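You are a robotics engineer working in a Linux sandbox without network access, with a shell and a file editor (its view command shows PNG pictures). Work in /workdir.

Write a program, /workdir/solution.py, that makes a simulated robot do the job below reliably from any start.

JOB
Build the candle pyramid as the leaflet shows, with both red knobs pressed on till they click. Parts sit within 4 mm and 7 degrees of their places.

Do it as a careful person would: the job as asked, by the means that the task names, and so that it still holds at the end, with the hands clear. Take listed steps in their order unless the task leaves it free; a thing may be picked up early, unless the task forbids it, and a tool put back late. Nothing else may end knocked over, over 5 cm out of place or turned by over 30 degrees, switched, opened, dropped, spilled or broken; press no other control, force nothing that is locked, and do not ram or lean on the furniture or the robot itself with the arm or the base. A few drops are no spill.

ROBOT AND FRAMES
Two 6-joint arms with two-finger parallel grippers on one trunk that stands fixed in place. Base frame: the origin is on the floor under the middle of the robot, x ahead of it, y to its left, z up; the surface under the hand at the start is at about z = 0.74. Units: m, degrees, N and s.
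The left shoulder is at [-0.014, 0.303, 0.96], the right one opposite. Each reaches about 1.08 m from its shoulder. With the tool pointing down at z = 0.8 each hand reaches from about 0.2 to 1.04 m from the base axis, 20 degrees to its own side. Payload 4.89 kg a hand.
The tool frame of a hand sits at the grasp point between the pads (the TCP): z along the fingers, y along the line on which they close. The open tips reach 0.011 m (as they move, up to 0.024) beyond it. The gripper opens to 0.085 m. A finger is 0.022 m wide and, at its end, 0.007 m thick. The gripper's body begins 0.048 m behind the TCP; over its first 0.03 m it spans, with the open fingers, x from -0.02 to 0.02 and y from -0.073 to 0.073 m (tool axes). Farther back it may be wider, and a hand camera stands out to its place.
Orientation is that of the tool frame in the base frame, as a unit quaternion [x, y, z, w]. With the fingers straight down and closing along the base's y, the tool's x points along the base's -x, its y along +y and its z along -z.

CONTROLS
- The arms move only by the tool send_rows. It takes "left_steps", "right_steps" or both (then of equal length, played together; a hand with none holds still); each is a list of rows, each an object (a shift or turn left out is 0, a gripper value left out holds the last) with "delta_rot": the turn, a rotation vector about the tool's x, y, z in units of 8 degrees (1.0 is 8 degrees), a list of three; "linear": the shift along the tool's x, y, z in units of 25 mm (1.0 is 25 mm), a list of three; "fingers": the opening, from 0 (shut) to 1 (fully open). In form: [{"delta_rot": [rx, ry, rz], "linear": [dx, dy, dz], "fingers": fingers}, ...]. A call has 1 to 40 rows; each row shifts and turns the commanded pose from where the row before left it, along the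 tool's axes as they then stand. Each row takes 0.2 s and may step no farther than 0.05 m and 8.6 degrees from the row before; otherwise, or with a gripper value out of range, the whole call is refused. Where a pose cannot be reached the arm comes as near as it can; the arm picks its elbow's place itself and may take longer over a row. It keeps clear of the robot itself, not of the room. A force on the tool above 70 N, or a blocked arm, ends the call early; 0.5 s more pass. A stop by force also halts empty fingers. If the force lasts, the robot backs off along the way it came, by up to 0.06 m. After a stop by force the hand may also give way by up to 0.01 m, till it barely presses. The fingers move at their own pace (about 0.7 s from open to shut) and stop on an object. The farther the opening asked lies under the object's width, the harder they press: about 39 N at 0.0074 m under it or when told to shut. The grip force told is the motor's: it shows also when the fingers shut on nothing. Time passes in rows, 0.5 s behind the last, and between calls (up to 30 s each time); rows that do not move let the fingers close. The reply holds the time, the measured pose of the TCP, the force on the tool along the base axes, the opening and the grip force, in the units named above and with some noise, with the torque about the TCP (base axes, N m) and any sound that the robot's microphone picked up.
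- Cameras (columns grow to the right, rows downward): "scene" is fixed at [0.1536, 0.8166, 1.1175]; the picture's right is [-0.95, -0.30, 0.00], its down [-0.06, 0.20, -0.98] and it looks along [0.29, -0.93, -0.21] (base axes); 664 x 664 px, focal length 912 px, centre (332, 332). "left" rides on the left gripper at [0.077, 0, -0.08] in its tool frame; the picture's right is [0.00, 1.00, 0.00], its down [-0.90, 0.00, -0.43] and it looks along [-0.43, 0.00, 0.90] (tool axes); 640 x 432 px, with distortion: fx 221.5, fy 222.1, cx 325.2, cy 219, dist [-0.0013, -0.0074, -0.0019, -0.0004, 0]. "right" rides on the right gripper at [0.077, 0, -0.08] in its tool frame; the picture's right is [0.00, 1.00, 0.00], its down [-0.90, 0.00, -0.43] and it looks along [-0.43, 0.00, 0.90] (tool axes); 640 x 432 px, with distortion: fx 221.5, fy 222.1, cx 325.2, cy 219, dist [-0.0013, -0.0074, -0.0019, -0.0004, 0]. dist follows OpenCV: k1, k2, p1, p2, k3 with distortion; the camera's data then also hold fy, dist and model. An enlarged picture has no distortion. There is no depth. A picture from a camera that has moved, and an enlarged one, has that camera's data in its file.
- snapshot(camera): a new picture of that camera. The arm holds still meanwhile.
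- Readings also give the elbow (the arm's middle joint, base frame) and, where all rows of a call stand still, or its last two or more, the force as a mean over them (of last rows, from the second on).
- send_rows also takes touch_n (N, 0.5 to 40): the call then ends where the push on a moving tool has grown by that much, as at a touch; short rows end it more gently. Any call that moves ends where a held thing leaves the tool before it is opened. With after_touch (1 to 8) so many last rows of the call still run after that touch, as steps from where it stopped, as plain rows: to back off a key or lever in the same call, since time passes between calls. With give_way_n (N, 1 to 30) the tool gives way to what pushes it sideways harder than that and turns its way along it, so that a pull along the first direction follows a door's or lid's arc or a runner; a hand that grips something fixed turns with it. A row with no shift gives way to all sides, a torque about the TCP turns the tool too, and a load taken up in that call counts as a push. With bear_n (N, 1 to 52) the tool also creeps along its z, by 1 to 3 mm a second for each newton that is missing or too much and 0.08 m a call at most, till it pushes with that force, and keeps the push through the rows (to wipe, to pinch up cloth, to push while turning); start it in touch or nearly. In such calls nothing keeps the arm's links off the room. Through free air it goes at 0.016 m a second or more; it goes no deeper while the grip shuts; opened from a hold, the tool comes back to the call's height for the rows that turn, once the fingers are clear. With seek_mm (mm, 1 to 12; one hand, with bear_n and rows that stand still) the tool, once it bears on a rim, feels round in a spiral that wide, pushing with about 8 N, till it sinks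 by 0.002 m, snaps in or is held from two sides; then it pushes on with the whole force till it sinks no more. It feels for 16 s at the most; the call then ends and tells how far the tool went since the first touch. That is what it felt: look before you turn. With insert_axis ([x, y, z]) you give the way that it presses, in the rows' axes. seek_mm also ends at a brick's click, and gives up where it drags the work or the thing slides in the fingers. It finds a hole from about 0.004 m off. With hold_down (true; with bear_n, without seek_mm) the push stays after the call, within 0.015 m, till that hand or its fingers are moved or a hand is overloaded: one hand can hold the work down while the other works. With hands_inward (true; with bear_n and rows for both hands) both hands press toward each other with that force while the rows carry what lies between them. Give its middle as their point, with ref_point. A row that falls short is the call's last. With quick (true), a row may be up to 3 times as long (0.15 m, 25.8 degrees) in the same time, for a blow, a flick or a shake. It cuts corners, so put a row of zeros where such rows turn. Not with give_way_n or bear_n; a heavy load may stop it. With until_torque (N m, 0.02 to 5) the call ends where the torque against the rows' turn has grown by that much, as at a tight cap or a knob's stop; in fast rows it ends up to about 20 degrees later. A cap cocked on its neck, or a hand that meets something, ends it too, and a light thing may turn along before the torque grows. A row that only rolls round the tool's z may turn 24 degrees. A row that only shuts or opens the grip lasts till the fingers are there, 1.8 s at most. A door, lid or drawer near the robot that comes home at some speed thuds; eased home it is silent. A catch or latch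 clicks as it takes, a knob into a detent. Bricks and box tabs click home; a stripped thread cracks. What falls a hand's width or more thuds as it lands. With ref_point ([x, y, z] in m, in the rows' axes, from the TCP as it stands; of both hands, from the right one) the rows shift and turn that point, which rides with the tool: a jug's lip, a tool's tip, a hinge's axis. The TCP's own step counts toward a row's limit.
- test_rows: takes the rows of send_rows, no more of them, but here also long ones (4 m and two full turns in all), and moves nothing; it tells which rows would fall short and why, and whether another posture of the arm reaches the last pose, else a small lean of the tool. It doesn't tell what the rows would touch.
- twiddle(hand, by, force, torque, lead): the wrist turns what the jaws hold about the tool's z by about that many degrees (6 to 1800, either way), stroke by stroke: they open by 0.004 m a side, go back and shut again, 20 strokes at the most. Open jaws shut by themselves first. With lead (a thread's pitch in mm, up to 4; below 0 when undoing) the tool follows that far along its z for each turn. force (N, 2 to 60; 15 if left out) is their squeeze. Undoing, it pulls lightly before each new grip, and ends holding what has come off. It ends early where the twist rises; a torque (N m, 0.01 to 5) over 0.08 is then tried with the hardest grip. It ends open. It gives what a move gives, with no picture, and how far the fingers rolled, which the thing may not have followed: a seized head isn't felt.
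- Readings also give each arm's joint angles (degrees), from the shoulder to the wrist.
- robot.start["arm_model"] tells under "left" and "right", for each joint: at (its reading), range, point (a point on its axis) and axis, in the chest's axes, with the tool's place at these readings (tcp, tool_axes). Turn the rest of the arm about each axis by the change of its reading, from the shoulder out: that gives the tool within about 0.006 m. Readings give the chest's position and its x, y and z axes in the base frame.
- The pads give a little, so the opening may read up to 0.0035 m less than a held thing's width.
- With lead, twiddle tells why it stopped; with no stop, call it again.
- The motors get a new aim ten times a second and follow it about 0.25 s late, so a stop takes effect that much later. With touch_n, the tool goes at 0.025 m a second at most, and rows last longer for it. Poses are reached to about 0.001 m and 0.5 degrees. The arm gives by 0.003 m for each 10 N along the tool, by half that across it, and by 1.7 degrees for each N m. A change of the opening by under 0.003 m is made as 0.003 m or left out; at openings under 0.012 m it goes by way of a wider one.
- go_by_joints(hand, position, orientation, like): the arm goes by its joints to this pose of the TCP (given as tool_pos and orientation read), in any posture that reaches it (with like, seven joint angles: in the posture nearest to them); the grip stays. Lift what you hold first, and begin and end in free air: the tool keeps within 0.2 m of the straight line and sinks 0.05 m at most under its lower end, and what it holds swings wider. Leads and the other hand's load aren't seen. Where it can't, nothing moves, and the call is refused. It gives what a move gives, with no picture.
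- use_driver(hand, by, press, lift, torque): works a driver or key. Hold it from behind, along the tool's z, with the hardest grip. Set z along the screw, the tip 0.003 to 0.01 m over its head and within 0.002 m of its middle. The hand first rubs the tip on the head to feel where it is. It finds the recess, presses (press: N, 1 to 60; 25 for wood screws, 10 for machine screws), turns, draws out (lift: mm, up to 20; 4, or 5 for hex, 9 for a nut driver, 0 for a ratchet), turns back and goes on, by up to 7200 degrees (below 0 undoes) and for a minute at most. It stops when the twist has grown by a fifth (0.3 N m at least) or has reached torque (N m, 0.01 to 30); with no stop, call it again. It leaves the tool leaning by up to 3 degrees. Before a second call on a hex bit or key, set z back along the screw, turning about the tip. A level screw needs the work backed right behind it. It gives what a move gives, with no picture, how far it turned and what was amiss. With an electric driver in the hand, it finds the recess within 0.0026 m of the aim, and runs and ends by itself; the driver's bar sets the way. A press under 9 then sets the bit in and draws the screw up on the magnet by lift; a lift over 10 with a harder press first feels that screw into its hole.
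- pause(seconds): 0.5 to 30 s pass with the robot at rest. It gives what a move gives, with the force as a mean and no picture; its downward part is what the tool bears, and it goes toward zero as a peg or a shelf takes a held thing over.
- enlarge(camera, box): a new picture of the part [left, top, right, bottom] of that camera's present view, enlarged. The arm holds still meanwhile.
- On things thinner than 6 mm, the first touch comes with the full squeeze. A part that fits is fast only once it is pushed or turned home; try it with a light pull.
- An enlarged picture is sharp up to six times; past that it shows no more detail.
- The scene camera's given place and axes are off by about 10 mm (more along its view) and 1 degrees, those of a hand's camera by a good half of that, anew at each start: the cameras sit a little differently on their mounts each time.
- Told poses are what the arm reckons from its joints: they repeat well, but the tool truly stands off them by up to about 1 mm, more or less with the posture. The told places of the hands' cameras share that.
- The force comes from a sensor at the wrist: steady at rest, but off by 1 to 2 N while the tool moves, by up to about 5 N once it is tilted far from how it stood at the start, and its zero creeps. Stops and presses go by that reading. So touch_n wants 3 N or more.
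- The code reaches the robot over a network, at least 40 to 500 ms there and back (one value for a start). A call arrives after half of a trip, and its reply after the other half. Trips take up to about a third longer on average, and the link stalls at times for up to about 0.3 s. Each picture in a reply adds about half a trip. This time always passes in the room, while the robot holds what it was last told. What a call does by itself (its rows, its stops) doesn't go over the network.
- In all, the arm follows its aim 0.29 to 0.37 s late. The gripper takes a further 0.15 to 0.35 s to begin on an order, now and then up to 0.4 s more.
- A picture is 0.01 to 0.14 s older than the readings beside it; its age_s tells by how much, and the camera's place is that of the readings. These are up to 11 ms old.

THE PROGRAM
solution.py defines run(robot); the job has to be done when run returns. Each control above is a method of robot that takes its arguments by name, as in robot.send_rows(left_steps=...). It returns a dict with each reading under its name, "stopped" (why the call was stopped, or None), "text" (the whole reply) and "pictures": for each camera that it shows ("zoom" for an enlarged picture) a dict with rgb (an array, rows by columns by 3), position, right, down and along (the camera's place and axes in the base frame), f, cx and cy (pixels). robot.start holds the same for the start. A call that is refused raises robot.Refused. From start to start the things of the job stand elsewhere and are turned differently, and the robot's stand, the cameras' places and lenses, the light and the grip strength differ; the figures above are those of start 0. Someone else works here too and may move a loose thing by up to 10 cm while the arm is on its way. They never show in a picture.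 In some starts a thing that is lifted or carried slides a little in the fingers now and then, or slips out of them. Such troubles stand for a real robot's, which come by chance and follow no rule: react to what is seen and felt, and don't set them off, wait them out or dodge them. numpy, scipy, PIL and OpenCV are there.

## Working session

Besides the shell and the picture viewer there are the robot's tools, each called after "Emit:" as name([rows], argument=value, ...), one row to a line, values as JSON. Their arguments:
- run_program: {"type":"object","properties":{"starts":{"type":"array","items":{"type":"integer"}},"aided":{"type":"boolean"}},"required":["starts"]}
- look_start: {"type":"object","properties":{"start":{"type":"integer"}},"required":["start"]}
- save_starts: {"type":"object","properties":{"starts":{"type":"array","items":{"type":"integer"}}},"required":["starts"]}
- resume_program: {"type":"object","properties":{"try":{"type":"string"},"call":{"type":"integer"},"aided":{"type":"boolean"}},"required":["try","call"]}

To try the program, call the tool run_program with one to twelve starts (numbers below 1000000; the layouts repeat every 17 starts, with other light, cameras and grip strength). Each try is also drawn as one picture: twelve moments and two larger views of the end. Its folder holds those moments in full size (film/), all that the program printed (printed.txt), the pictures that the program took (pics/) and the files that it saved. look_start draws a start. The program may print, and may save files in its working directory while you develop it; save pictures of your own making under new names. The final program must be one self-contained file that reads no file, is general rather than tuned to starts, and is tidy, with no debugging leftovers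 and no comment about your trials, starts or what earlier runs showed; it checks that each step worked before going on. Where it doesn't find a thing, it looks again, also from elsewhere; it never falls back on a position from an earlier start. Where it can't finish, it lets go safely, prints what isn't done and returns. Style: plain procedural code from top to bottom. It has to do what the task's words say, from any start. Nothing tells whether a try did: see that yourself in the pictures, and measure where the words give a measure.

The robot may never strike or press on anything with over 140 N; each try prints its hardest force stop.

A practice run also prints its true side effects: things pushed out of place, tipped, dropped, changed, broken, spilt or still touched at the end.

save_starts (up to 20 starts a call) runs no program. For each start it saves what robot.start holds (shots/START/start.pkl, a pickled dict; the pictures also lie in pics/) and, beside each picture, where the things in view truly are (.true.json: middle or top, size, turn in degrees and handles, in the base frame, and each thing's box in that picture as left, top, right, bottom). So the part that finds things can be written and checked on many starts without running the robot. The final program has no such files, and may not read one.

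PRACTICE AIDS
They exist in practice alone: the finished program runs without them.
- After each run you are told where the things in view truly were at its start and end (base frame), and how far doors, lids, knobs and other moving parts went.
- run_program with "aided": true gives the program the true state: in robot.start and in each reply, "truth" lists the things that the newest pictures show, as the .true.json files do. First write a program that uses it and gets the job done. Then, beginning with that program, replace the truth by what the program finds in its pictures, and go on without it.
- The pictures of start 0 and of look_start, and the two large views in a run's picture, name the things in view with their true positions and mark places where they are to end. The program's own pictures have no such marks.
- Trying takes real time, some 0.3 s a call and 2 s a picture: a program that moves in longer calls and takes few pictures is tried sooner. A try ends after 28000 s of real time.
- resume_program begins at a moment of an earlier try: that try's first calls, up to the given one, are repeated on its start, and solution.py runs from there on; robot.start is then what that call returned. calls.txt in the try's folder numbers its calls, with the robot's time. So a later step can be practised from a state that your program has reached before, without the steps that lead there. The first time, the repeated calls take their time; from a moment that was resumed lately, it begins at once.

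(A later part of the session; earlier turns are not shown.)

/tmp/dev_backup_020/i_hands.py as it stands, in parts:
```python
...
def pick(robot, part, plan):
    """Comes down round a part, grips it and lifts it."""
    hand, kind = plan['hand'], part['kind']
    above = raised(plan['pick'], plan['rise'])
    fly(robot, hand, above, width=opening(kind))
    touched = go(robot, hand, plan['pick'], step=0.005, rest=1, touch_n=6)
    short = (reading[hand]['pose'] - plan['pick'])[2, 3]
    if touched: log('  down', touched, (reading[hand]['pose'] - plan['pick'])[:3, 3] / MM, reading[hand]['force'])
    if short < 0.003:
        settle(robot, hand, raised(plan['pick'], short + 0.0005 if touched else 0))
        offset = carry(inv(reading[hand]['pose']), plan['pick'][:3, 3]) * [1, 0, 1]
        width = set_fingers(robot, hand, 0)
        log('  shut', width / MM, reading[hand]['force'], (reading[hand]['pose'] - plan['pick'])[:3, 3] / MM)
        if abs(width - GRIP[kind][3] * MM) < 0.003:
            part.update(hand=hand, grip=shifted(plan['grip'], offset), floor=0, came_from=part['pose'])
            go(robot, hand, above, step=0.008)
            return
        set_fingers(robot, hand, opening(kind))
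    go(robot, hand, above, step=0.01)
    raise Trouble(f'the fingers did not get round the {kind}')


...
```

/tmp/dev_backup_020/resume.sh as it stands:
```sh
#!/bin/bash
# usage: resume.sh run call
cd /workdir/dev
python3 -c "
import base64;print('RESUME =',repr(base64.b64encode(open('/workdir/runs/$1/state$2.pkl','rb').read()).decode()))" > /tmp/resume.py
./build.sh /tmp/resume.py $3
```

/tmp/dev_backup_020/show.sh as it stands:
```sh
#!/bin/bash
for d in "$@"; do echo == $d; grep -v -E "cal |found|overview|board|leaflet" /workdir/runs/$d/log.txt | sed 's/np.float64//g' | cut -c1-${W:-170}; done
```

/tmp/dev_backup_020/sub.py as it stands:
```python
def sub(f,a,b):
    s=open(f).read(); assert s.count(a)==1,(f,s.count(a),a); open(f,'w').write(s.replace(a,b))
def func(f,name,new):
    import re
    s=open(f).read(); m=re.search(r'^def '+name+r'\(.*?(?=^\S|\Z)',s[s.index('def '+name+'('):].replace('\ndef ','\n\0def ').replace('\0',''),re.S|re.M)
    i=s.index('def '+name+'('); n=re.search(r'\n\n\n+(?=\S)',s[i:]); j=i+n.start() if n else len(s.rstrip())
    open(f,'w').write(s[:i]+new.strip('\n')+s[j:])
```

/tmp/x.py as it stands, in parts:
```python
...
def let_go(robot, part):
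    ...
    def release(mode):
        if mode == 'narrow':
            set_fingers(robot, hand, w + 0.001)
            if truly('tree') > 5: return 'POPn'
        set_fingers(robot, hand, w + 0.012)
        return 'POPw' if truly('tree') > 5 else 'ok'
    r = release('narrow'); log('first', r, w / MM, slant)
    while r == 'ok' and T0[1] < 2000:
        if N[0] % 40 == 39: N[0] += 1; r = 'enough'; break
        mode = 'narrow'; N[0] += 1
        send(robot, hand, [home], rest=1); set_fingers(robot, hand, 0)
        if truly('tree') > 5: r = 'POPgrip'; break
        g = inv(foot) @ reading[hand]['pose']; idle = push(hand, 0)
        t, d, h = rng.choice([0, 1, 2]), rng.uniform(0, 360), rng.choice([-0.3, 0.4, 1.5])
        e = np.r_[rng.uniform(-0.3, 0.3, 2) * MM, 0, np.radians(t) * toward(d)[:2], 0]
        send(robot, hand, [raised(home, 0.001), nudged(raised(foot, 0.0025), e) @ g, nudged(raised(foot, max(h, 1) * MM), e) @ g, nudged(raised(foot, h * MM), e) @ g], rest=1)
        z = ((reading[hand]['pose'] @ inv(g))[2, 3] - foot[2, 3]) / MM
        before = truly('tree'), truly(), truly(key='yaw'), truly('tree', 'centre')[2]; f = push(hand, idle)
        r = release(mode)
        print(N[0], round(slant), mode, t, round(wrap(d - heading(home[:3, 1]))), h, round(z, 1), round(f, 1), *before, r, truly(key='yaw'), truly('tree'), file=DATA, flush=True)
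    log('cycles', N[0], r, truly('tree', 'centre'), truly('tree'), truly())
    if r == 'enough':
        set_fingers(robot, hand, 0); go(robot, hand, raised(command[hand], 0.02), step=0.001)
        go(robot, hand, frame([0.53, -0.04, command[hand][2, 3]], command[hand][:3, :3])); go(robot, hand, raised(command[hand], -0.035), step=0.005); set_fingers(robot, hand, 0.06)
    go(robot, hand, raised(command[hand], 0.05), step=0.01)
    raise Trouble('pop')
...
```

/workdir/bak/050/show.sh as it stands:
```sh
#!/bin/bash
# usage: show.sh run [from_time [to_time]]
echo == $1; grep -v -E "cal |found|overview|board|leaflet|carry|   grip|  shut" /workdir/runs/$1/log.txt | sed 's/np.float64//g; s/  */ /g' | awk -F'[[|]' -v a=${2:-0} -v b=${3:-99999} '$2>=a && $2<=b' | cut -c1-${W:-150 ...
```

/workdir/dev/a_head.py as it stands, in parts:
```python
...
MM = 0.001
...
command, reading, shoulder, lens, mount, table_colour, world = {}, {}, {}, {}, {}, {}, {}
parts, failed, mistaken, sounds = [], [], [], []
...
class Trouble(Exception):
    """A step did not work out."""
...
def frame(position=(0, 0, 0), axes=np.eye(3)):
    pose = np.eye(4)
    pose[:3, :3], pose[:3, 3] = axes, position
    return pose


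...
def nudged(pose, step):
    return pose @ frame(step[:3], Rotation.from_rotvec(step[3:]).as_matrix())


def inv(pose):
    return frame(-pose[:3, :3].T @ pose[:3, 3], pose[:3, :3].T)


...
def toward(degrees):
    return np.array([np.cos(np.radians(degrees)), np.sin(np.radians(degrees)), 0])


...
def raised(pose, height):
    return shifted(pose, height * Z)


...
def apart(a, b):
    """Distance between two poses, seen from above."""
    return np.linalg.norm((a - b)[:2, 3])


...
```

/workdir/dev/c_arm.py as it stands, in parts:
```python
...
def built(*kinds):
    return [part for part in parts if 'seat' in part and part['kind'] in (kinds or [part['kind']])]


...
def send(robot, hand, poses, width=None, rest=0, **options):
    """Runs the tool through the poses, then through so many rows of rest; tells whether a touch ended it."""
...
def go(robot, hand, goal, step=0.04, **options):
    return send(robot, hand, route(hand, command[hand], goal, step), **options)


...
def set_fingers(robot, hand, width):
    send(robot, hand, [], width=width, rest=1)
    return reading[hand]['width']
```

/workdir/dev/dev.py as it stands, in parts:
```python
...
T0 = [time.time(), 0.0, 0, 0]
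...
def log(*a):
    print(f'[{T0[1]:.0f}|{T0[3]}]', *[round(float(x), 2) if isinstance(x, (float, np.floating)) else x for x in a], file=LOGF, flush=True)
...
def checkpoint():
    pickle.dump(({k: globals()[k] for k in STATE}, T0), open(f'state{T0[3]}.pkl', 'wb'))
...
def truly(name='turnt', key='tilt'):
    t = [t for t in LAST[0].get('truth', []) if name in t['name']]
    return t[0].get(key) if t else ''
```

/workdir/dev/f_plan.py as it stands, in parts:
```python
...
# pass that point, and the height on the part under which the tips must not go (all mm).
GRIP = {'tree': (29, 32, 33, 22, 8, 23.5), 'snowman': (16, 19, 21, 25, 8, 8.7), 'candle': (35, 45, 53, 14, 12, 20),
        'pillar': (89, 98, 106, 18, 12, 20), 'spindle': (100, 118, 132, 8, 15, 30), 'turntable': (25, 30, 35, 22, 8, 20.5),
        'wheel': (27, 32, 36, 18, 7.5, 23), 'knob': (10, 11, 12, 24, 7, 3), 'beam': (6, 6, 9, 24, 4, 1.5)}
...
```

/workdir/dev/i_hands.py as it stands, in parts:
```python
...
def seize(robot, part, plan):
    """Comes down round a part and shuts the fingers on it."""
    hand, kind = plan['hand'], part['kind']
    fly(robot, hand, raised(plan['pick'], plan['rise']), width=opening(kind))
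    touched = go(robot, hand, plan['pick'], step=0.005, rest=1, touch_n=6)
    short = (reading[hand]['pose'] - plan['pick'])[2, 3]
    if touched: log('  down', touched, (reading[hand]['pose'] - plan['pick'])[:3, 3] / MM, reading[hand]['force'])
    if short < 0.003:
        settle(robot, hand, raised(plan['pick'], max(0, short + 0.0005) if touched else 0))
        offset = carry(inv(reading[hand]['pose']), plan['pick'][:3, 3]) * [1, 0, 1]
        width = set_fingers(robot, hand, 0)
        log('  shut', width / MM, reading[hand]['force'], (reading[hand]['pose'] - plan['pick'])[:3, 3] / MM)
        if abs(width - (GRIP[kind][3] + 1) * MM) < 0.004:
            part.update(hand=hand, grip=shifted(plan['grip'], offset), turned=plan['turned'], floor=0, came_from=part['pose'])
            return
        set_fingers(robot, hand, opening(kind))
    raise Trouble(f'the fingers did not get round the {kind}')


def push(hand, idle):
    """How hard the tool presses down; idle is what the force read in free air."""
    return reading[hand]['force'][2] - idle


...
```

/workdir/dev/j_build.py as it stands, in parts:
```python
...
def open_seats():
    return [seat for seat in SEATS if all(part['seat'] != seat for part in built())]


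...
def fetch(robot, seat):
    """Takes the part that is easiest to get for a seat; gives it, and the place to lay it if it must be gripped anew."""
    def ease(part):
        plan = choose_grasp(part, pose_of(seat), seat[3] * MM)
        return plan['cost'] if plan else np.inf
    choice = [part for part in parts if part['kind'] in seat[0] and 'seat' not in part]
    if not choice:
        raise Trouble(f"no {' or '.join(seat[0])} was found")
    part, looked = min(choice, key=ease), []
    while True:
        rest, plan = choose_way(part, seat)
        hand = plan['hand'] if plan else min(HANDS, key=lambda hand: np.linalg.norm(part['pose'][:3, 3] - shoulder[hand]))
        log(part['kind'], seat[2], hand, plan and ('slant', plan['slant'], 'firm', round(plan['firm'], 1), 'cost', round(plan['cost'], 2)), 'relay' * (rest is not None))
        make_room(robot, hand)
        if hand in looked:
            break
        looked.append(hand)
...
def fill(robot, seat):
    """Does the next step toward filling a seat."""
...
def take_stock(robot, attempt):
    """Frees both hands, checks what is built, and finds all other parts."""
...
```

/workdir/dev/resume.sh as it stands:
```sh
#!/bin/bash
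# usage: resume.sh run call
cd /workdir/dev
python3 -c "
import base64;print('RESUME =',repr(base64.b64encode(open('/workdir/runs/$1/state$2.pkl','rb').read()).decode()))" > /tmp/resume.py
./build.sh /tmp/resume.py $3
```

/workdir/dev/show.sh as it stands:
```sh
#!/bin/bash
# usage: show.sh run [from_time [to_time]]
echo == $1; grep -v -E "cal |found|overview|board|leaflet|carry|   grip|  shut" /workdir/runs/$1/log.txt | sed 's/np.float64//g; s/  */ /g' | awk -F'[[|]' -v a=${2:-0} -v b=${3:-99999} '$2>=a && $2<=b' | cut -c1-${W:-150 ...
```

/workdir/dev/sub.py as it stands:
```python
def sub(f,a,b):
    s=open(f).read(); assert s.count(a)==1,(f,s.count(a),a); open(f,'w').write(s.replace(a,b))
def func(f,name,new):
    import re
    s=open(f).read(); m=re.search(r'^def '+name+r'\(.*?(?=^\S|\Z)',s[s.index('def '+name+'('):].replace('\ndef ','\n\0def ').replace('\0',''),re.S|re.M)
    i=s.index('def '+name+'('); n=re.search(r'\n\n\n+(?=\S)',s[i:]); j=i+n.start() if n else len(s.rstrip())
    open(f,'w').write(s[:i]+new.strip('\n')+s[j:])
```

View /workdir/runs/054_start307/film.png

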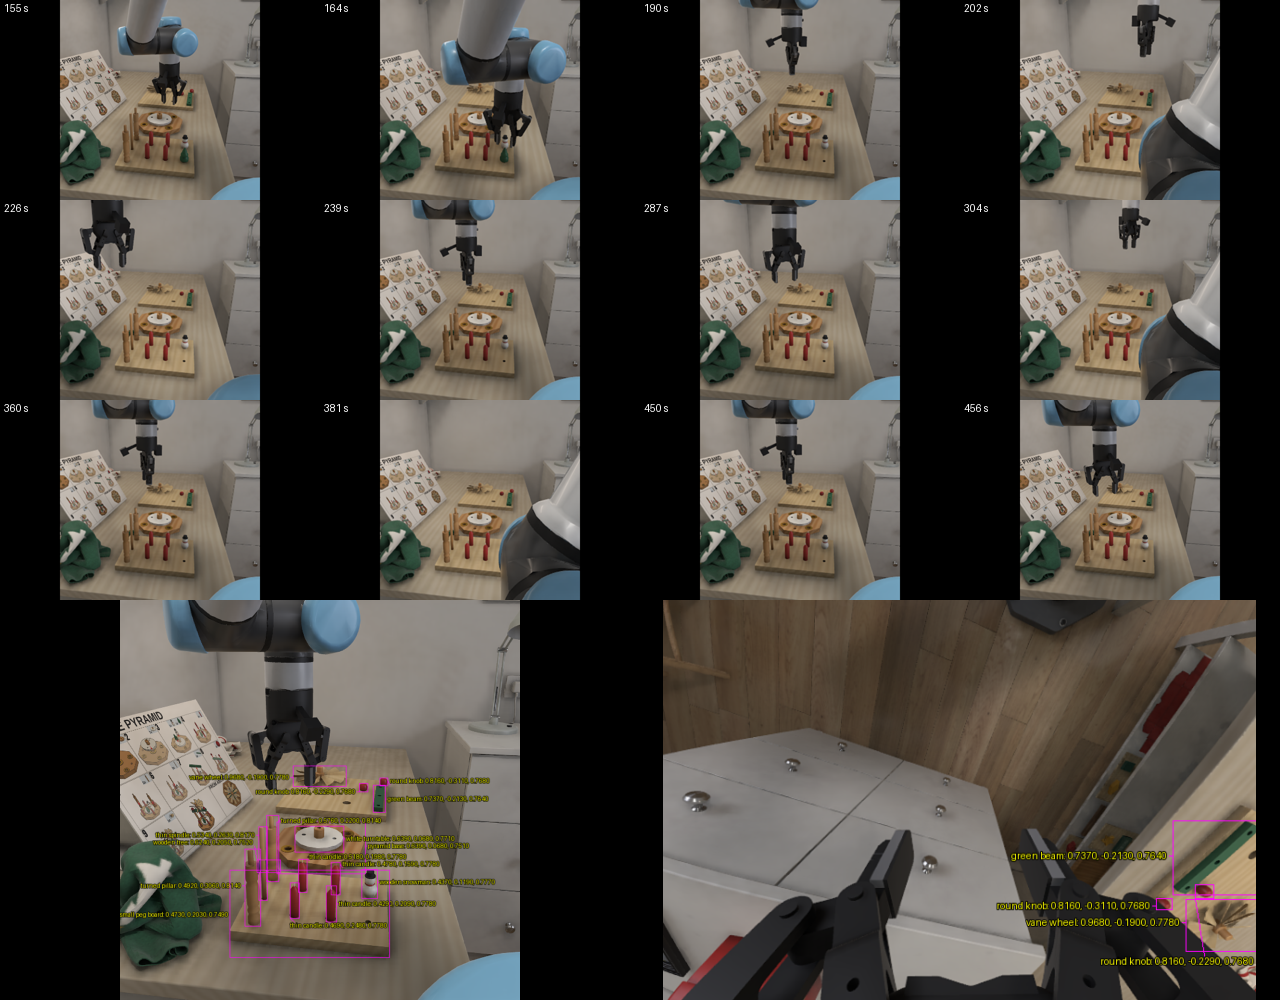

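```bash
cd /workdir/dev && python3 - <<'E'
s=open('/tmp/x.py').read()
a=s.index("        if N[0] % 40"); b=s.index("\n",a)
s=s[:a]+s[b+1:]
a=s.index("    if r == 'enough':"); b=s.index("    go(robot, hand, raised(command[hand], 0.05)")
s=s[:a]+s[b:]
s=s.replace("2000","1300")
open('/tmp/x.py','w').write(s)
E
./resume.sh 050_start309 113 /tmp/x.py; sed -n '1,/^def find_base/p' e_find.py
```

```text
1968 ../solution.py

# ---------------------------------------------------------------- finding things by their colours

CELL = 0.0025


def tints(image):
    """Log brightness, red over green, and green over blue."""
    r, g, b = cv2.split(np.log(image))
    return cv2.merge([(r + g + b) / 3, r - g, g - b])


def learn_table_colour(hand, views):
    """Takes the table's colour in this hand's camera from a ring round the base."""
    ring = carry(world['base'], np.vstack([circle(0, 0, -20, r, 60)[:, :3] for r in (112, 120, 128)]) * MM)
    seen = [sample(tints(view['image']), project(view, ring)[None])[0, in_sight(view, ring)] for view in views]
    table_colour[hand] = np.median(np.vstack(seen), 0)
    for view in views:
        view.pop('colours', None)


def colours(view):
    """For each pixel how much it is of each of the colours, and last whether the gripper leaves it free."""
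    if 'colours' not in view:
        light, red, yellow = cv2.split(tints(view['image']) - table_colour[view['hand']])

        def over(value, low, high):
            return np.clip((value - low) / (high - low), 0, 1)
        free = np.uint8(view['near'] > 1)
        if 'leaflet' in world:
            sheet = carry(world['leaflet'], SKIN['leaflet'])
            sheet = project(view, sheet[carry(inv(view['camera']), sheet)[:, 2] > 0.02]) / 4
            if len(sheet):
                cv2.fillConvexPoly(free, cv2.convexHull(np.int32(sheet)), 0)
        free = cv2.erode(free, np.ones((3, 3), np.uint8))
        free = cv2.resize(free, None, fx=4, fy=4)[:light.shape[0], :light.shape[1]]
        layers = [over(red - yellow, 0.2, 0.5) * over(red, 0.25, 0.45),
                  over(red, -0.15, -0.35) * over(yellow, -0.2, -0.05),
                  over(red, 0.08, 0.15) * over(yellow, 0.08, 0.17) * over(red - yellow, 0.3, 0.15),
                  over(red + yellow, -0.04, -0.12) * over(red, -0.25, -0.15) * over(light, -0.75, -0.45),
                  over(light, -0.6, -1.0) * over(abs(red + 0.08), 0.3, 0.2) * over(yellow, 0.05, -0.05),
                  over(yellow, 0.04, 0.1) * over(red, 0.15, 0.1) * over(red, -0.1, -0.02) * over(yellow, 0.45, 0.35),
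                  over(yellow - red, 0.3, 0.5) * over(red, -0.15, -0.05),
                  over(abs(red), 0.07, 0.04) * over(abs(yellow), 0.08, 0.05) * over(abs(light), 0.9, 0.6), np.ones_like(red)]
        view['colours'] = cv2.merge([np.float32(layer * free) for layer in layers])
    return view['colours']


def atlas(views, centre, half):
    """A square of the table, on which level slices through the views are drawn as they are needed."""
    return dict(views=views, corner=np.subtract(centre[:2], half), size=int(2 * half / CELL), slices={})


def level_slice(chart, z):
    """The colours that the views show, on average, at each point of the chart at this height."""
    level = round(z / 0.004)
    if level not in chart['slices']:
        total = np.zeros((chart['size'], chart['size'], 9), np.float32)
        for view in chart['views']:
            back = inv(view['camera'])
            lens = np.array([[view['f'], 0, view['centre'][0]], [0, view['f'], view['centre'][1]], [0, 0, 1]])
            plane = lens @ np.column_stack([back[:3, 1] * CELL, back[:3, 0] * CELL, carry(back, [*chart['corner'], level * 0.004])])
            steps = np.arange(chart['size'])
            depth = np.float32(plane[2, 2] + plane[2, 0] * steps + plane[2, 1] * steps[:, None])
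            seen = cv2.warpPerspective(colours(view), plane, total.shape[:2], flags=cv2.INTER_LINEAR | cv2.WARP_INVERSE_MAP)
            total += seen * (depth > 0.05)[..., None]
        chart['slices'][level] = np.uint8(255 * total[..., :8] / (total[..., 8:] + 0.1 * len(chart['views']))).transpose(2, 0, 1).copy()
    return chart['slices'][level]


def marks(points, colour, weight):
    """Points (mm) of a pattern that should have a colour, or with a weight below zero should not."""
    return [(*point[:3], colour, weight / len(points)) for point in points]


def match(chart, pattern, attitudes, allowed=None, count=1):
    """The best places for a pattern of marks in any of the attitudes, as (score, pose), best first."""
    pattern, size = np.array(pattern), chart['size']
    best, which = np.zeros((size, size), np.float32), np.zeros((size, size), int)
    for k, attitude in enumerate(attitudes):
        score = np.zeros((size, size), np.float32)
        for point, (colour, weight) in zip(carry(attitude, pattern[:, :3] * MM), pattern[:, 3:]):
            i, j = np.round(point[:2] / CELL).astype(int)
            layer = level_slice(chart, max(point[2], TABLE))[int(colour), max(i, 0):size + min(i, 0), max(j, 0):size + min(j, 0)]
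            score[max(-i, 0):size - max(i, 0), max(-j, 0):size - max(j, 0)] += np.float32(weight / 255) * layer
        if allowed is not None:
            score *= allowed[k]
        which[score > best] = k
        best = np.maximum(best, score)
    found = []
    for _ in range(count):
        i, j = np.unravel_index(best.argmax(), best.shape)
        found.append((float(best[i, j]), shifted(attitudes[which[i, j]], [*(chart['corner'] + CELL * np.array([i, j])), 0])))
        cv2.circle(best, (int(j), int(i)), 8, 0, -1)
    return found


def covered(chart, things, margin=0.0):
    """The cells of the chart that lie under these things."""
    mask = np.zeros((chart['size'], chart['size']), np.uint8)
    for thing in things:
        cells = (carry(thing['pose'], SKIN[thing['kind']])[:, :2] - chart['corner']) / CELL
        cv2.fillConvexPoly(mask, cv2.convexHull(np.int32(cells[:, ::-1] + 0.5)), 1)
    return cv2.dilate(mask, disc(margin)) > 0


def disc(radius):
    return cv2.getStructuringElement(cv2.MORPH_ELLIPSE, (2 * round(radius / CELL) + 1,) * 2)


def brightness(views, pose, holes, z):
    """How bright the views are where a thing at this pose has its holes."""
    points = carry(pose, np.array([(x + dx, y + dy, z) for x, y in holes for dx, dy, _ in regular(4, 1.5, 0)]) * MM)
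    seen = np.vstack([sample(view['image'], project(view, points)[None])[0, in_sight(view, points)] for view in views])
    return seen.mean() if len(seen) else np.inf


def find_base(views):
```

Emit:
resume_program(try="050_start309", call=113, aided=true)

```text
start 309: the program ran to its end; ended at 856 s after 363 calls; force stops 0; side effects: none; picture: runs/055_start309/film.png
truly, at the start (base frame, m): pyramid base middle [0.751, 0.036, 0.751], turned 139.0 degrees; thin candle middle [0.503, 0.161, 0.778], turned -46.0 degrees; thin candle middle [0.551, 0.111, 0.778], turned -46.0 degrees; thin candle middle [0.543, 0.2, 0.778], turned -46.0 degrees; thin candle middle [0.591, 0.15, 0.778], turned -46.0 degrees; turned pillar middle [0.566, 0.258, 0.814], turned -46.0 degrees; turned pillar middle [0.65, 0.172, 0.814], turned -46.0 degrees; wooden tree middle [0.361, 0.117, 0.751], turned -65.0 degrees; wooden snowman middle [0.511, 0.071, 0.777], turned -46.0 degrees; thin spindle middle [0.608, 0.215, 0.817], turned -46.0 degrees; white turntable middle [0.804, -0.187, 0.767], turned -41.0 degrees; green beam middle [0.789, -0.289, 0.764], turned 134.0 degrees; vane wheel middle [0.95, -0.198, 0.778], turned -41.0 degrees; round knob middle [0.86, -0.282, 0.768], turned 139.0 degrees; round knob middle [0.905, -0.322, 0.768], turned 139.0 degrees; green t-shirt middle [0.685, 0.345, 0.775], its own corners (two of the hem, then the upper outer ends) [[0.631, 0.261, 0.742], [0.705, 0.315, 0.741], [0.786, 0.346, 0.741], [0.592, 0.39, 0.741]], the middle of its top edge [0.726, 0.442, 0.748], 22% lying open
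truly, at the end (base frame, m): pyramid base middle [0.751, 0.036, 0.751], turned 139.0 degrees; thin candle middle [0.503, 0.161, 0.778], turned -46.0 degrees; thin candle middle [0.551, 0.111, 0.778], turned -46.0 degrees; thin candle middle [0.543, 0.2, 0.778], turned -46.0 degrees; thin candle middle [0.591, 0.15, 0.778], turned -46.0 degrees; turned pillar middle [0.566, 0.258, 0.814], turned -46.0 degrees; turned pillar middle [0.65, 0.172, 0.814], turned -46.0 degrees; wooden tree middle [0.851, -0.011, 0.752], turned -68.0 degrees; wooden snowman middle [0.511, 0.071, 0.777], turned -46.0 degrees; thin spindle middle [0.608, 0.215, 0.817], turned -46.0 degrees; white turntable middle [0.751, 0.035, 0.771], turned -41.0 degrees; green beam middle [0.789, -0.289, 0.764], turned 134.0 degrees; vane wheel middle [0.95, -0.198, 0.778], turned -41.0 degrees; round knob middle [0.86, -0.282, 0.768], turned 139.0 degrees; round knob middle [0.905, -0.322, 0.768], turned 139.0 degrees; large peg board middle [0.88, -0.207, 0.749], turned -41.0 degrees
```

```bash
cd /workdir/dev && cat ../runs/055_start309/data.txt | tail -8; W=200 ./show.sh ../runs/055_start309 | cut -c1-200 | grep -v review | head -44
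```

```text
18 67 narrow 1 97 1.5 1.2 0.0 1 0 -44.0 0.793 ok -44.0 0
19 67 narrow 1 -102 1.5 1.2 -0.1 2 0 -43.0 0.793 ok -43.0 0
20 67 narrow 1 -15 1.5 0.6 -0.3 0 0 -42.0 0.792 ok -42.0 0
21 67 narrow 1 -7 -0.3 0.1 3.0 2 0 -42.0 0.792 ok -42.0 0
22 67 narrow 1 -110 1.5 1.3 0.5 1 0 -42.0 0.793 ok -42.0 0
23 67 narrow 2 105 0.4 -0.0 3.0 2 1 -42.0 0.792 ok -43.0 0
24 67 narrow 1 -144 0.4 0.1 1.3 2 0 -42.0 0.792 ok -42.0 0
25 67 narrow 0 153 -0.3 -0.3 2.6 1 0 -43.0 0.792 POPn -36.0 56
== ../runs/055_start309
[164|113] tree (0, 33, 12) right ('slant', (67.5), 'firm', (3.8), 'cost', (4.45)) 
[183|120] inspect tree [32, 33] share 0.88 moved [ 1.04 -1.83 -0.25] at [0.39 0.13 0.76] tilt 99.02
[183|120] tree (0, 33, 12) right ('slant', (67.5), 'firm', (3.5), 'cost', (4.69)) 
[214|134] inspect turntable [34, 35] share 0.82 moved [-0.26 0.1 -0.75] at [0.75 0.04 0.75] tilt 0.23
[239|152] dip [ 0.75 -0.41 0.77] 9.3:-0.2:0 8.1:-0.3:0 7.3:0.2:0 6.6:-0.4:0 5.8:0.7:0 5.2:0.5:0 4.1:0.5:0 3.4:-0.3:0 2.2:0.4:0 1.5:-0.3:0 0.6:0.5:0 0.8:3.0:0
[242|154] first ok 24.4 67.46
[433|278] cycles 25 POPn [0.771, 0.044, 0.79] 56 0
[435|279] TROUBLE pop
[474|305] find base 0.78 0.83 [0.75 0.04 0.76] -41.11
[493|320] inspect turntable [47, 48] share 0.85 moved [-0.12 -0.03 0.46] at [0.75 0.04 0.75] tilt 0.2
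[493|320] seated turntable True 0.7 0.01 4.81 False
[508|330] lower [0.02 0.02 0.04] [-2.3 0.5 6.3] False []
[516|339] inspect turntable [50, 51] share 0.91 moved [ 0.15 0.01 -0.18] at [0.75 0.04 0.75] tilt 0.12
[516|339] seated turntable True 0.11 -0.18 0.13 False
[516|339] ranked [0.78, 0.66, 0.48]
[516|339] near 0.61 [(0.43, 121), (0.43, 96), (0.43, 79), (0.41, 125), (0.38, 136)]
[516|339] tree (0, 33, 12) left None 
[553|346] inspect tree [52, 53] share 0.23 moved [ 6.28 0.82 -5.05] at [0.84 0. 0.75] tilt 64.15
[557|352] near 0.82 [(0.78, 100), (0.75, 99), (0.28, 133), (0.25, 150), (0.25, 126)]
[557|352] again tree [54, 55] share 0.78 moved [41.28 2.13 4.73] tilt 99.69
[557|352] tree (0, 33, 12) left None 
[557|352] TROUBLE the tree cannot be taken
[613|378] find base 0.87 0.87 [0.75 0.04 0.76] -41.01
[624|387] near 0.64 [(0.57, 103), (0.46, 105), (0.43, 127), (0.43, 108), (0.38, 74)]
[624|387] ranked [0.46, 0.34, 0.38]
[624|387] tree (0, 33, 12) left None 
[660|393] inspect tree [66, 67] share 0.8 moved [ 0.65 1.76 -3.85] at [0.87 0.01 0.75] tilt 99.47
[660|393] tree (0, 33, 12) left None 
[660|393] TROUBLE the tree cannot be taken
[711|420] find base 0.93 0.87 [0.75 0.04 0.76] -41.09
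[723|429] near 0.65 [(0.52, 102), (0.43, 101), (0.41, 125), (0.41, 110), (0.38, 34)]
[723|429] ranked [0.37, 0.3, 0.37]
[723|429] tree (0, 33, 12) left None 
[759|435] inspect tree [78, 79] share 0.74 moved [ 0.44 0.51 -2.25] at [0.87 0.01 0.76] tilt 99.55
[759|435] tree (0, 33, 12) left None 
[759|435] TROUBLE the tree cannot be taken
[808|461] find base 0.76 0.83 [0.75 0.04 0.76] -41.05
[820|470] near 0.6 [(0.43, 108), (0.42, 123), (0.42, 97), (0.42, 95), (0.39, 108)]
[820|470] ranked [0.5, 0.3, 0.38]
[820|470] tree (0, 33, 12) left None 
[855|476] inspect tree [90, 91] share 0.75 moved [ 4.26 3.51 -6.16] at [0.87 0.01 0.76] tilt 99.59
[855|476] tree (0, 33, 12) left None 
[855|476] TROUBLE the tree cannot be taken
```

```bash
cd /workdir/dev && PYTHONPATH=. python3 - <<'E'
from sub import sub
sub('f_plan.py', "'tree': (29, 32, 33, 22, 8, 23.5)", "'tree': (15, 18, 20, 26, 8, 8.7)")
sub('i_hands.py', "if abs(width - (GRIP[kind][3] + 1) * MM) < 0.004:", "if abs(width - GRIP[kind][3] * MM) < 0.003:")
sub('j_build.py', "part, looked = min(choice, key=ease), []", "part, looked = min(choice, key=lambda part: (part['kind'] == 'snowman', ease(part))), []")
E
cat > /tmp/x.py <<'E'
_let_go = let_go
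rng = np.random.default_rng(8)
DATA = open('data.txt', 'w'); N = [0]; END = 1300
def let_go(robot, part):
    if part['kind'] != 'snowman' or apart(part['pose'], world['base']) > 0.05: return _let_go(robot, part)
    hand = part.pop('hand'); part.pop('seat', None)
    home, w = command[hand], reading[hand]['width']
    foot = frame([*part['pose'][:2, 3], built('turntable')[0]['pose'][2, 3] + 0.012])
    def state(): return 'POPtree' if (truly('tree') or 0) > 7 else 'POPsnow' if truly('snow') > 7 else 'ok'
    def release():
        set_fingers(robot, hand, w + 0.012); return state()
    r = release(); log('first', r, w / MM, truly('tree'))
    while r == 'ok' and T0[1] < END:
        N[0] += 1
        send(robot, hand, [home], rest=1); set_fingers(robot, hand, 0)
        if state() != 'ok': r = 'grip' + state(); break
        g = inv(foot) @ reading[hand]['pose']; idle = push(hand, 0)
        t, d, h = rng.choice([0, 1, 2]), rng.uniform(0, 360), rng.choice([-0.3, 0.3, 0.8])
        e = np.r_[rng.uniform(-0.3, 0.3, 2) * MM, 0, np.radians(t) * toward(d)[:2], 0]
        send(robot, hand, [raised(home, 0.001), nudged(raised(foot, 0.002), e) @ g, nudged(raised(foot, max(h, 1) * MM), e) @ g, nudged(raised(foot, h * MM), e) @ g], rest=1)
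        z = ((reading[hand]['pose'] @ inv(g))[2, 3] - foot[2, 3]) / MM
        before = state(), truly('snow'), truly(), truly(key='yaw'); f = push(hand, idle)
        r = release()
        print(N[0], t, h, round(z, 1), round(f, 1), *before, r, truly(key='yaw'), truly('tree'), file=DATA, flush=True)
    log('cycles', N[0], r, truly('tree', 'centre'), truly('tree'), truly())
    go(robot, hand, raised(command[hand], 0.05), step=0.01)
    raise Trouble('pop')
def _run(robot):
    take_stock(robot, 0); fresh = True; fails = 0
    while T0[1] < END and fails < 2:
        try:
            if not fresh: take_stock(robot, 1 + fails)
            fresh = False
            while True: checkpoint(); fill(robot, open_seats()[0])
        except (Trouble, robot.Refused) as trouble:
            log('TROUBLE', trouble); fails = 0 if str(trouble) == 'pop' else fails + 1; failed.clear()
E
./resume.sh 050_start309 113 /tmp/x.py
```

```text
1963 ../solution.py
```

Emit:
resume_program(try="050_start309", call=113, aided=true)

```text
start 309: the program ran to its end; ended at 592 s after 263 calls; force stops 0; side effects: none; picture: runs/056_start309/film.png
truly, at the start (base frame, m): pyramid base middle [0.751, 0.036, 0.751], turned 139.0 degrees; thin candle middle [0.503, 0.161, 0.778], turned -46.0 degrees; thin candle middle [0.551, 0.111, 0.778], turned -46.0 degrees; thin candle middle [0.543, 0.2, 0.778], turned -46.0 degrees; thin candle middle [0.591, 0.15, 0.778], turned -46.0 degrees; turned pillar middle [0.566, 0.258, 0.814], turned -46.0 degrees; turned pillar middle [0.65, 0.172, 0.814], turned -46.0 degrees; wooden tree middle [0.361, 0.117, 0.751], turned -65.0 degrees; wooden snowman middle [0.511, 0.071, 0.777], turned -46.0 degrees; thin spindle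 middle [0.608, 0.215, 0.817], turned -46.0 degrees; white turntable middle [0.804, -0.187, 0.767], turned -41.0 degrees; green beam middle [0.789, -0.289, 0.764], turned 134.0 degrees; vane wheel middle [0.95, -0.198, 0.778], turned -41.0 degrees; round knob middle [0.86, -0.282, 0.768], turned 139.0 degrees; round knob middle [0.905, -0.322, 0.768], turned 139.0 degrees; green t-shirt middle [0.685, 0.345, 0.775], its own corners (two of the hem, then the upper outer ends) [[0.631, 0.261, 0.742], [0.705, 0.315, 0.741], [0.786, 0.346, 0.741], [0.592, 0.39, 0.741]], the middle of its top edge [0.726, 0.442, 0.748], 22% lying open
truly, at the end (base frame, m): pyramid base middle [0.751, 0.036, 0.751], turned 139.0 degrees; thin candle middle [0.503, 0.161, 0.778], turned -46.0 degrees; thin candle middle [0.551, 0.111, 0.778], turned -46.0 degrees; thin candle middle [0.543, 0.2, 0.778], turned -46.0 degrees; thin candle middle [0.591, 0.15, 0.778], turned -46.0 degrees; turned pillar middle [0.566, 0.258, 0.814], turned -46.0 degrees; turned pillar middle [0.65, 0.172, 0.814], turned -46.0 degrees; wooden tree middle [0.796, 0.257, 0.752], turned -165.0 degrees; wooden snowman middle [0.741, 0.005, 0.791], turned -53.0 degrees; thin spindle middle [0.608, 0.215, 0.817], turned -46.0 degrees; white turntable middle [0.751, 0.036, 0.771], turned -19.0 degrees; green beam middle [0.789, -0.289, 0.764], turned 134.0 degrees; vane wheel middle [0.95, -0.198, 0.778], turned -41.0 degrees; round knob middle [0.86, -0.282, 0.768], turned 139.0 degrees; round knob middle [0.905, -0.322, 0.768], turned 139.0 degrees; green t-shirt middle [0.685, 0.345, 0.775], its own corners (two of the hem, then the upper outer ends) [[0.631, 0.261, 0.742], [0.705, 0.315, 0.741], [0.786, 0.346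, 0.741], [0.592, 0.39, 0.741]], the middle of its top edge [0.726, 0.442, 0.748], 22% lying open
```

```bash
cd /workdir/dev && cat ../runs/056_start309/data.txt | tail -8; W=200 ./show.sh ../runs/056_start309 | cut -c1-200 | grep -E "first|cycles|TROUBLE|seated|dip|ranked|again|tree \(|review" | head -30
```

```text
1 2 -0.3 0.2 0.7 ok 2 0 -40.0 POPtree -45.0 105
[164|113] tree (0, 33, 12) right ('slant', (60.0), 'firm', (5.7), 'cost', (2.95)) 
[176|120] tree (0, 33, 12) right ('slant', (60.0), 'firm', (5.3), 'cost', (3.01)) 
[223|152] dip [-0.41 -0.28 0.37] 9.3:0.1:0 8.2:0.0:0 7.6:0.1:0 7.1:-0.1:0 6.5:1.6:0 5.0:0.3:0 4.4:0.3:0 3.3:-0.3:0 2.5:-0.2:0 1.7:-0.4:0 0.4:0.8:0
[230|160] seated tree True 1.25 -0.24 0.3 False
[283|199] dip [0.09 0.38 0.31] 9.7:0.0:0 8.6:0.5:0 7.4:0.2:0 7.2:0.3:0 6.3:0.6:0 5.8:0.1:0 4.6:0.1:0 3.2:0.8:0 2.3:0.3:0 1.1:0.5:0 0.3:0.3:0
[284|200] first ok 24.0 0
[290|204] cycles 1 POPtree [0.773, 0.19, 0.752] 105 0
[292|205] TROUBLE pop
[341|239] review [51, 52, 53] 0.97 [-0.51 0.11 -0.92]
[341|239] review tree 0.08 [5.27 0.04 1.13]
[349|251] again tree [56, 57] share 0.09 moved [-3. -5.78 0.09] tilt 0.53
[349|251] seated tree False 0.65 -0.09 0.36 False
[349|251] review turntable 0.72 [ 0.48 0.03 16.24]
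[360|257] seated turntable True 0.3 -0.92 26.24 False
[384|276] seated turntable True 0.11 -0.65 22.23 False
[407|295] seated turntable True 0.22 -0.75 22.21 False
[433|315] seated turntable True 0.4 -0.71 22.44 False
[433|315] ranked [0.44, 0.36, 0.35]
[433|315] ranked [0.32, 0.29, 0.31]
[433|315] tree (0, 33, 12) left ('slant', (82.5), 'firm', (7.9), 'cost', (2.86)) relay
[476|328] again tree [71, 72] share 0.89 moved [ 44.69 -84.58 -2.38] tilt 99.45
[476|328] tree (0, 33, 12) left None 
[476|328] TROUBLE the tree cannot be taken
[550|364] review [80, 81, 82] 0.97 [ 0.1 0.01 -0.01]
[550|364] review turntable 0.91 [ 0.49 0.03 22.33]
[557|370] seated turntable True 0.87 -0.04 22.25 False
[557|370] ranked [0.34, 0.31, 0.37]
[557|370] tree (0, 33, 12) left None 
[592|376] tree (0, 33, 12) left None 
[592|376] TROUBLE the tree cannot be taken
```

```bash
cd /workdir/dev && PYTHONPATH=. python3 - <<'E'
from sub import sub
sub('j_build.py', "key=lambda part: (part['kind'] == 'snowman', ease(part))), []", "key=lambda part: (part['kind'] == 'tree', ease(part))), []")
s=open('/tmp/x.py').read()
s=s.replace("'POPtree' if (truly('tree') or 0) > 7 else ","").replace("END = 1300","END = 900").replace("[-0.3, 0.3, 0.8]","[-0.3, 0.4, 1.5]")
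open('/tmp/x.py','w').write(s)
E
./resume.sh 050_start309 113 /tmp/x.py
```

```text
1963 ../solution.py
```

Emit:
resume_program(try="050_start309", call=113, aided=true)

```text
start 309: the program ran to its end; ended at 905 s after 495 calls; force stops 0; side effects: none; picture: runs/057_start309/film.png
truly, at the start (base frame, m): pyramid base middle [0.751, 0.036, 0.751], turned 139.0 degrees; thin candle middle [0.503, 0.161, 0.778], turned -46.0 degrees; thin candle middle [0.551, 0.111, 0.778], turned -46.0 degrees; thin candle middle [0.543, 0.2, 0.778], turned -46.0 degrees; thin candle middle [0.591, 0.15, 0.778], turned -46.0 degrees; turned pillar middle [0.566, 0.258, 0.814], turned -46.0 degrees; turned pillar middle [0.65, 0.172, 0.814], turned -46.0 degrees; wooden tree middle [0.361, 0.117, 0.751], turned -65.0 degrees; wooden snowman middle [0.511, 0.071, 0.777], turned -46.0 degrees; thin spindle middle [0.608, 0.215, 0.817], turned -46.0 degrees; white turntable middle [0.804, -0.187, 0.767], turned -41.0 degrees; green beam middle [0.789, -0.289, 0.764], turned 134.0 degrees; vane wheel middle [0.95, -0.198, 0.778], turned -41.0 degrees; round knob middle [0.86, -0.282, 0.768], turned 139.0 degrees; round knob middle [0.905, -0.322, 0.768], turned 139.0 degrees; green t-shirt middle [0.685, 0.345, 0.775], its own corners (two of the hem, then the upper outer ends) [[0.631, 0.261, 0.742], [0.705, 0.315, 0.741], [0.786, 0.346, 0.741], [0.592, 0.39, 0.741]], the middle of its top edge [0.726, 0.442, 0.748], 22% lying open
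truly, at the end (base frame, m): pyramid base middle [0.756, 0.039, 0.751], turned 139.0 degrees; thin candle middle [0.503, 0.161, 0.778], turned -46.0 degrees; thin candle middle [0.551, 0.111, 0.778], turned -46.0 degrees; thin candle middle [0.543, 0.2, 0.778], turned -46.0 degrees; thin candle middle [0.591, 0.15, 0.778], turned -46.0 degrees; turned pillar middle [0.566, 0.258, 0.814], turned -46.0 degrees; turned pillar middle [0.65, 0.172, 0.814], turned -46.0 degrees; wooden tree middle [0.361, 0.117, 0.751], turned -65.0 degrees; wooden snowman middle [0.784, 0.058, 0.791], turned 60.0 degrees; thin spindle middle [0.608, 0.215, 0.817], turned -46.0 degrees; white turntable middle [0.756, 0.039, 0.771], turned -55.0 degrees; green beam middle [0.789, -0.289, 0.764], turned 134.0 degrees; vane wheel middle [0.95, -0.198, 0.778], turned -41.0 degrees; round knob middle [0.86, -0.282, 0.768], turned 139.0 degrees; round knob middle [0.905, -0.322, 0.768], turned 139.0 degrees; pyramid leaflet middle [1.025, 0.17, 0.873], turned -40.0 degrees
```

```bash
cd /workdir/dev; wc -l ../runs/057_start309/data.txt; awk '{printf "%s:%s/%s/%s>%s ", $1,$4,$5,$9,$11}' ../runs/057_start309/data.txt | cut -c1-2600; echo; grep -E "first|cycles|TROUBLE" ../runs/057_start309/log.txt
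```

```text
113 ../runs/057_start309/data.txt
1:0.3/2.2/-41.0>-41.0 2:1.2/-0.4/-42.0>-42.0 3:0.0/1.1/-42.0>-42.0 4:-0.2/-0.4/-42.0>-42.0 5:0.1/-0.2/-41.0>-41.0 6:1.0/-0.4/-41.0>-41.0 7:-0.1/1.3/-42.0>-42.0 8:0.2/0.6/-42.0>-42.0 9:0.0/0.0/-42.0>-42.0 10:0.3/-0.6/-44.0>-44.0 11:0.7/-1.5/-43.0>-43.0 12:0.2/-0.2/-44.0>-44.0 13:0.2/-0.6/-44.0>-44.0 14:0.4/-0.8/-44.0>-44.0 15:-0.1/2.4/-44.0>-44.0 16:-0.3/-0.3/-42.0>-42.0 17:0.6/0.0/-44.0>-44.0 18:0.0/0.8/-44.0>-44.0 19:0.5/-0.9/-44.0>-44.0 20:0.3/0.5/-44.0>-44.0 21:1.0/-0.9/-45.0>-45.0 22:1.1/-0.2/-45.0>-45.0 23:-0.1/0.2/-45.0>-45.0 24:0.2/0.3/-45.0>-45.0 25:0.4/-0.3/-44.0>-44.0 26:1.8/-0.3/-45.0>-45.0 27:-0.3/-0.2/-45.0>-45.0 28:0.3/-0.4/-45.0>-45.0 29:0.1/-0.4/-45.0>-45.0 30:0.3/-0.2/-44.0>-44.0 31:0.6/-0.8/-44.0>-44.0 32:-0.1/1.1/-44.0>-44.0 33:0.7/-0.7/-45.0>-45.0 34:0.2/0.0/-46.0>-46.0 35:0.0/-0.5/-47.0>-47.0 36:1.5/-0.3/-47.0>-47.0 37:1.1/-0.3/-48.0>-48.0 38:1.0/-0.7/-49.0>-49.0 39:1.3/-0.2/-49.0>-49.0 40:1.3/-0.2/-47.0>-47.0 41:0.0/0.1/-47.0>-47.0 42:-0.2/1.5/-47.0>-47.0 43:1.2/-0.1/-46.0>-46.0 44:0.1/0.4/-47.0>-47.0 45:1.9/0.1/-50.0>-50.0 46:0.1/-0.6/-48.0>-48.0 47:1.1/-0.3/-50.0>-51.0 48:1.0/-0.5/-51.0>-51.0 49:0.7/-0.3/-49.0>-49.0 50:0.8/-0.2/-49.0>-49.0 51:1.6/-0.5/-51.0>-51.0 52:0.2/1.4/-50.0>-50.0 53:1.3/-0.1/-50.0>-50.0 54:0.2/1.1/-50.0>-50.0 55:0.2/0.3/-51.0>-51.0 56:1.5/-1.1/-53.0>-53.0 57:-0.2/0.3/-53.0>-53.0 58:1.5/-0.4/-54.0>-54.0 59:0.2/1.0/-51.0>-51.0 60:0.1/1.0/-50.0>-50.0 61:0.0/-0.2/-51.0>-51.0 62:0.1/0.5/-53.0>-53.0 63:1.1/-0.9/-50.0>-50.0 64:1.6/0.2/-52.0>-52.0 65:-0.1/1.4/-50.0>-50.0 66:1.8/0.0/-52.0>-52.0 67:0.3/-0.3/-52.0>-52.0 68:0.4/0.5/-51.0>-51.0 69:0.1/0.0/-53.0>-53.0 70:-0.2/-0.7/-51.0>-51.0 71:1.2/0.3/-50.0>-50.0 72:-0.1/0.2/-51.0>-51.0 73:0.2/2.3/-52.0>-52.0 74:0.2/0.5/-51.0>-51.0 75:-0.0/-0.6/-53.0>-53.0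 76:1.2/-0.1/-52.0>-52.0 77:0.3/-0.7/-53.0>-53.0 78:1.1/-0.4/-53.0>-53.0 79:-0.1/1.1/-52.0>-52.0 80:0.7/-0.2/-53.0>-53.0 81:0.4/-0.4/-53.0>-52.0 82:1.9/-2.4/-52.0>-52.0 83:0.1/-0.2/-53.0>-53.0 84:-0.1/1.2/-53.0>-53.0 85:0.9/-1.6/-52.0>-52.0 86:0.7/0.0/-53.0>-53.0 87:-0.2/1.2/-53.0>-54.0 88:0.5/-0.7/-54.0>-54.0 89:0.9/-0.8/-55.0>-55.0 90:-0.2/-0.7/-54.0>-54.0 91:1.2/-1.1/-54.0>-54.0 92:0.4/-0.7/-54.0>-54.0 93:1.5/-1.1/-55.0>-55.0 94:0.1/-0.6/-54.0>-54.0 95:0.6/0.6/-55.0>-55.0 96:1.8/-0.8/-56.0>-56.0 97:1.2/-0.5/-57.0>-57.0 98:0.4/0.3/-55.0>-56.0 99:-0.3/-0.8/-55.0>-55.0 100:1.2/-0.5/-56.0>-56.0 101:-0.2/0.1/-57.0>-57.0 102:1.1/-0.4/-55.0>-54.0 103:0.2/0.0/-55.0>-56.0 104:-0.0/0.6/-55.0>-55.0 105:1.1/-0.6/-55.0>-55.0 106:0.4/-0.3/-56.0>-56.0 107:0.2/0.1/-56.0>-57.0 108:0.8/0.4/-56.0>-56.0 109:1.0/0.0/-57.0>-57.0 110:1.7/

[223|155] first ok 24.8 99
[903|607] cycles 113 ok [0.361, 0.117, 0.751] 99 0
[905|608] TROUBLE pop
```

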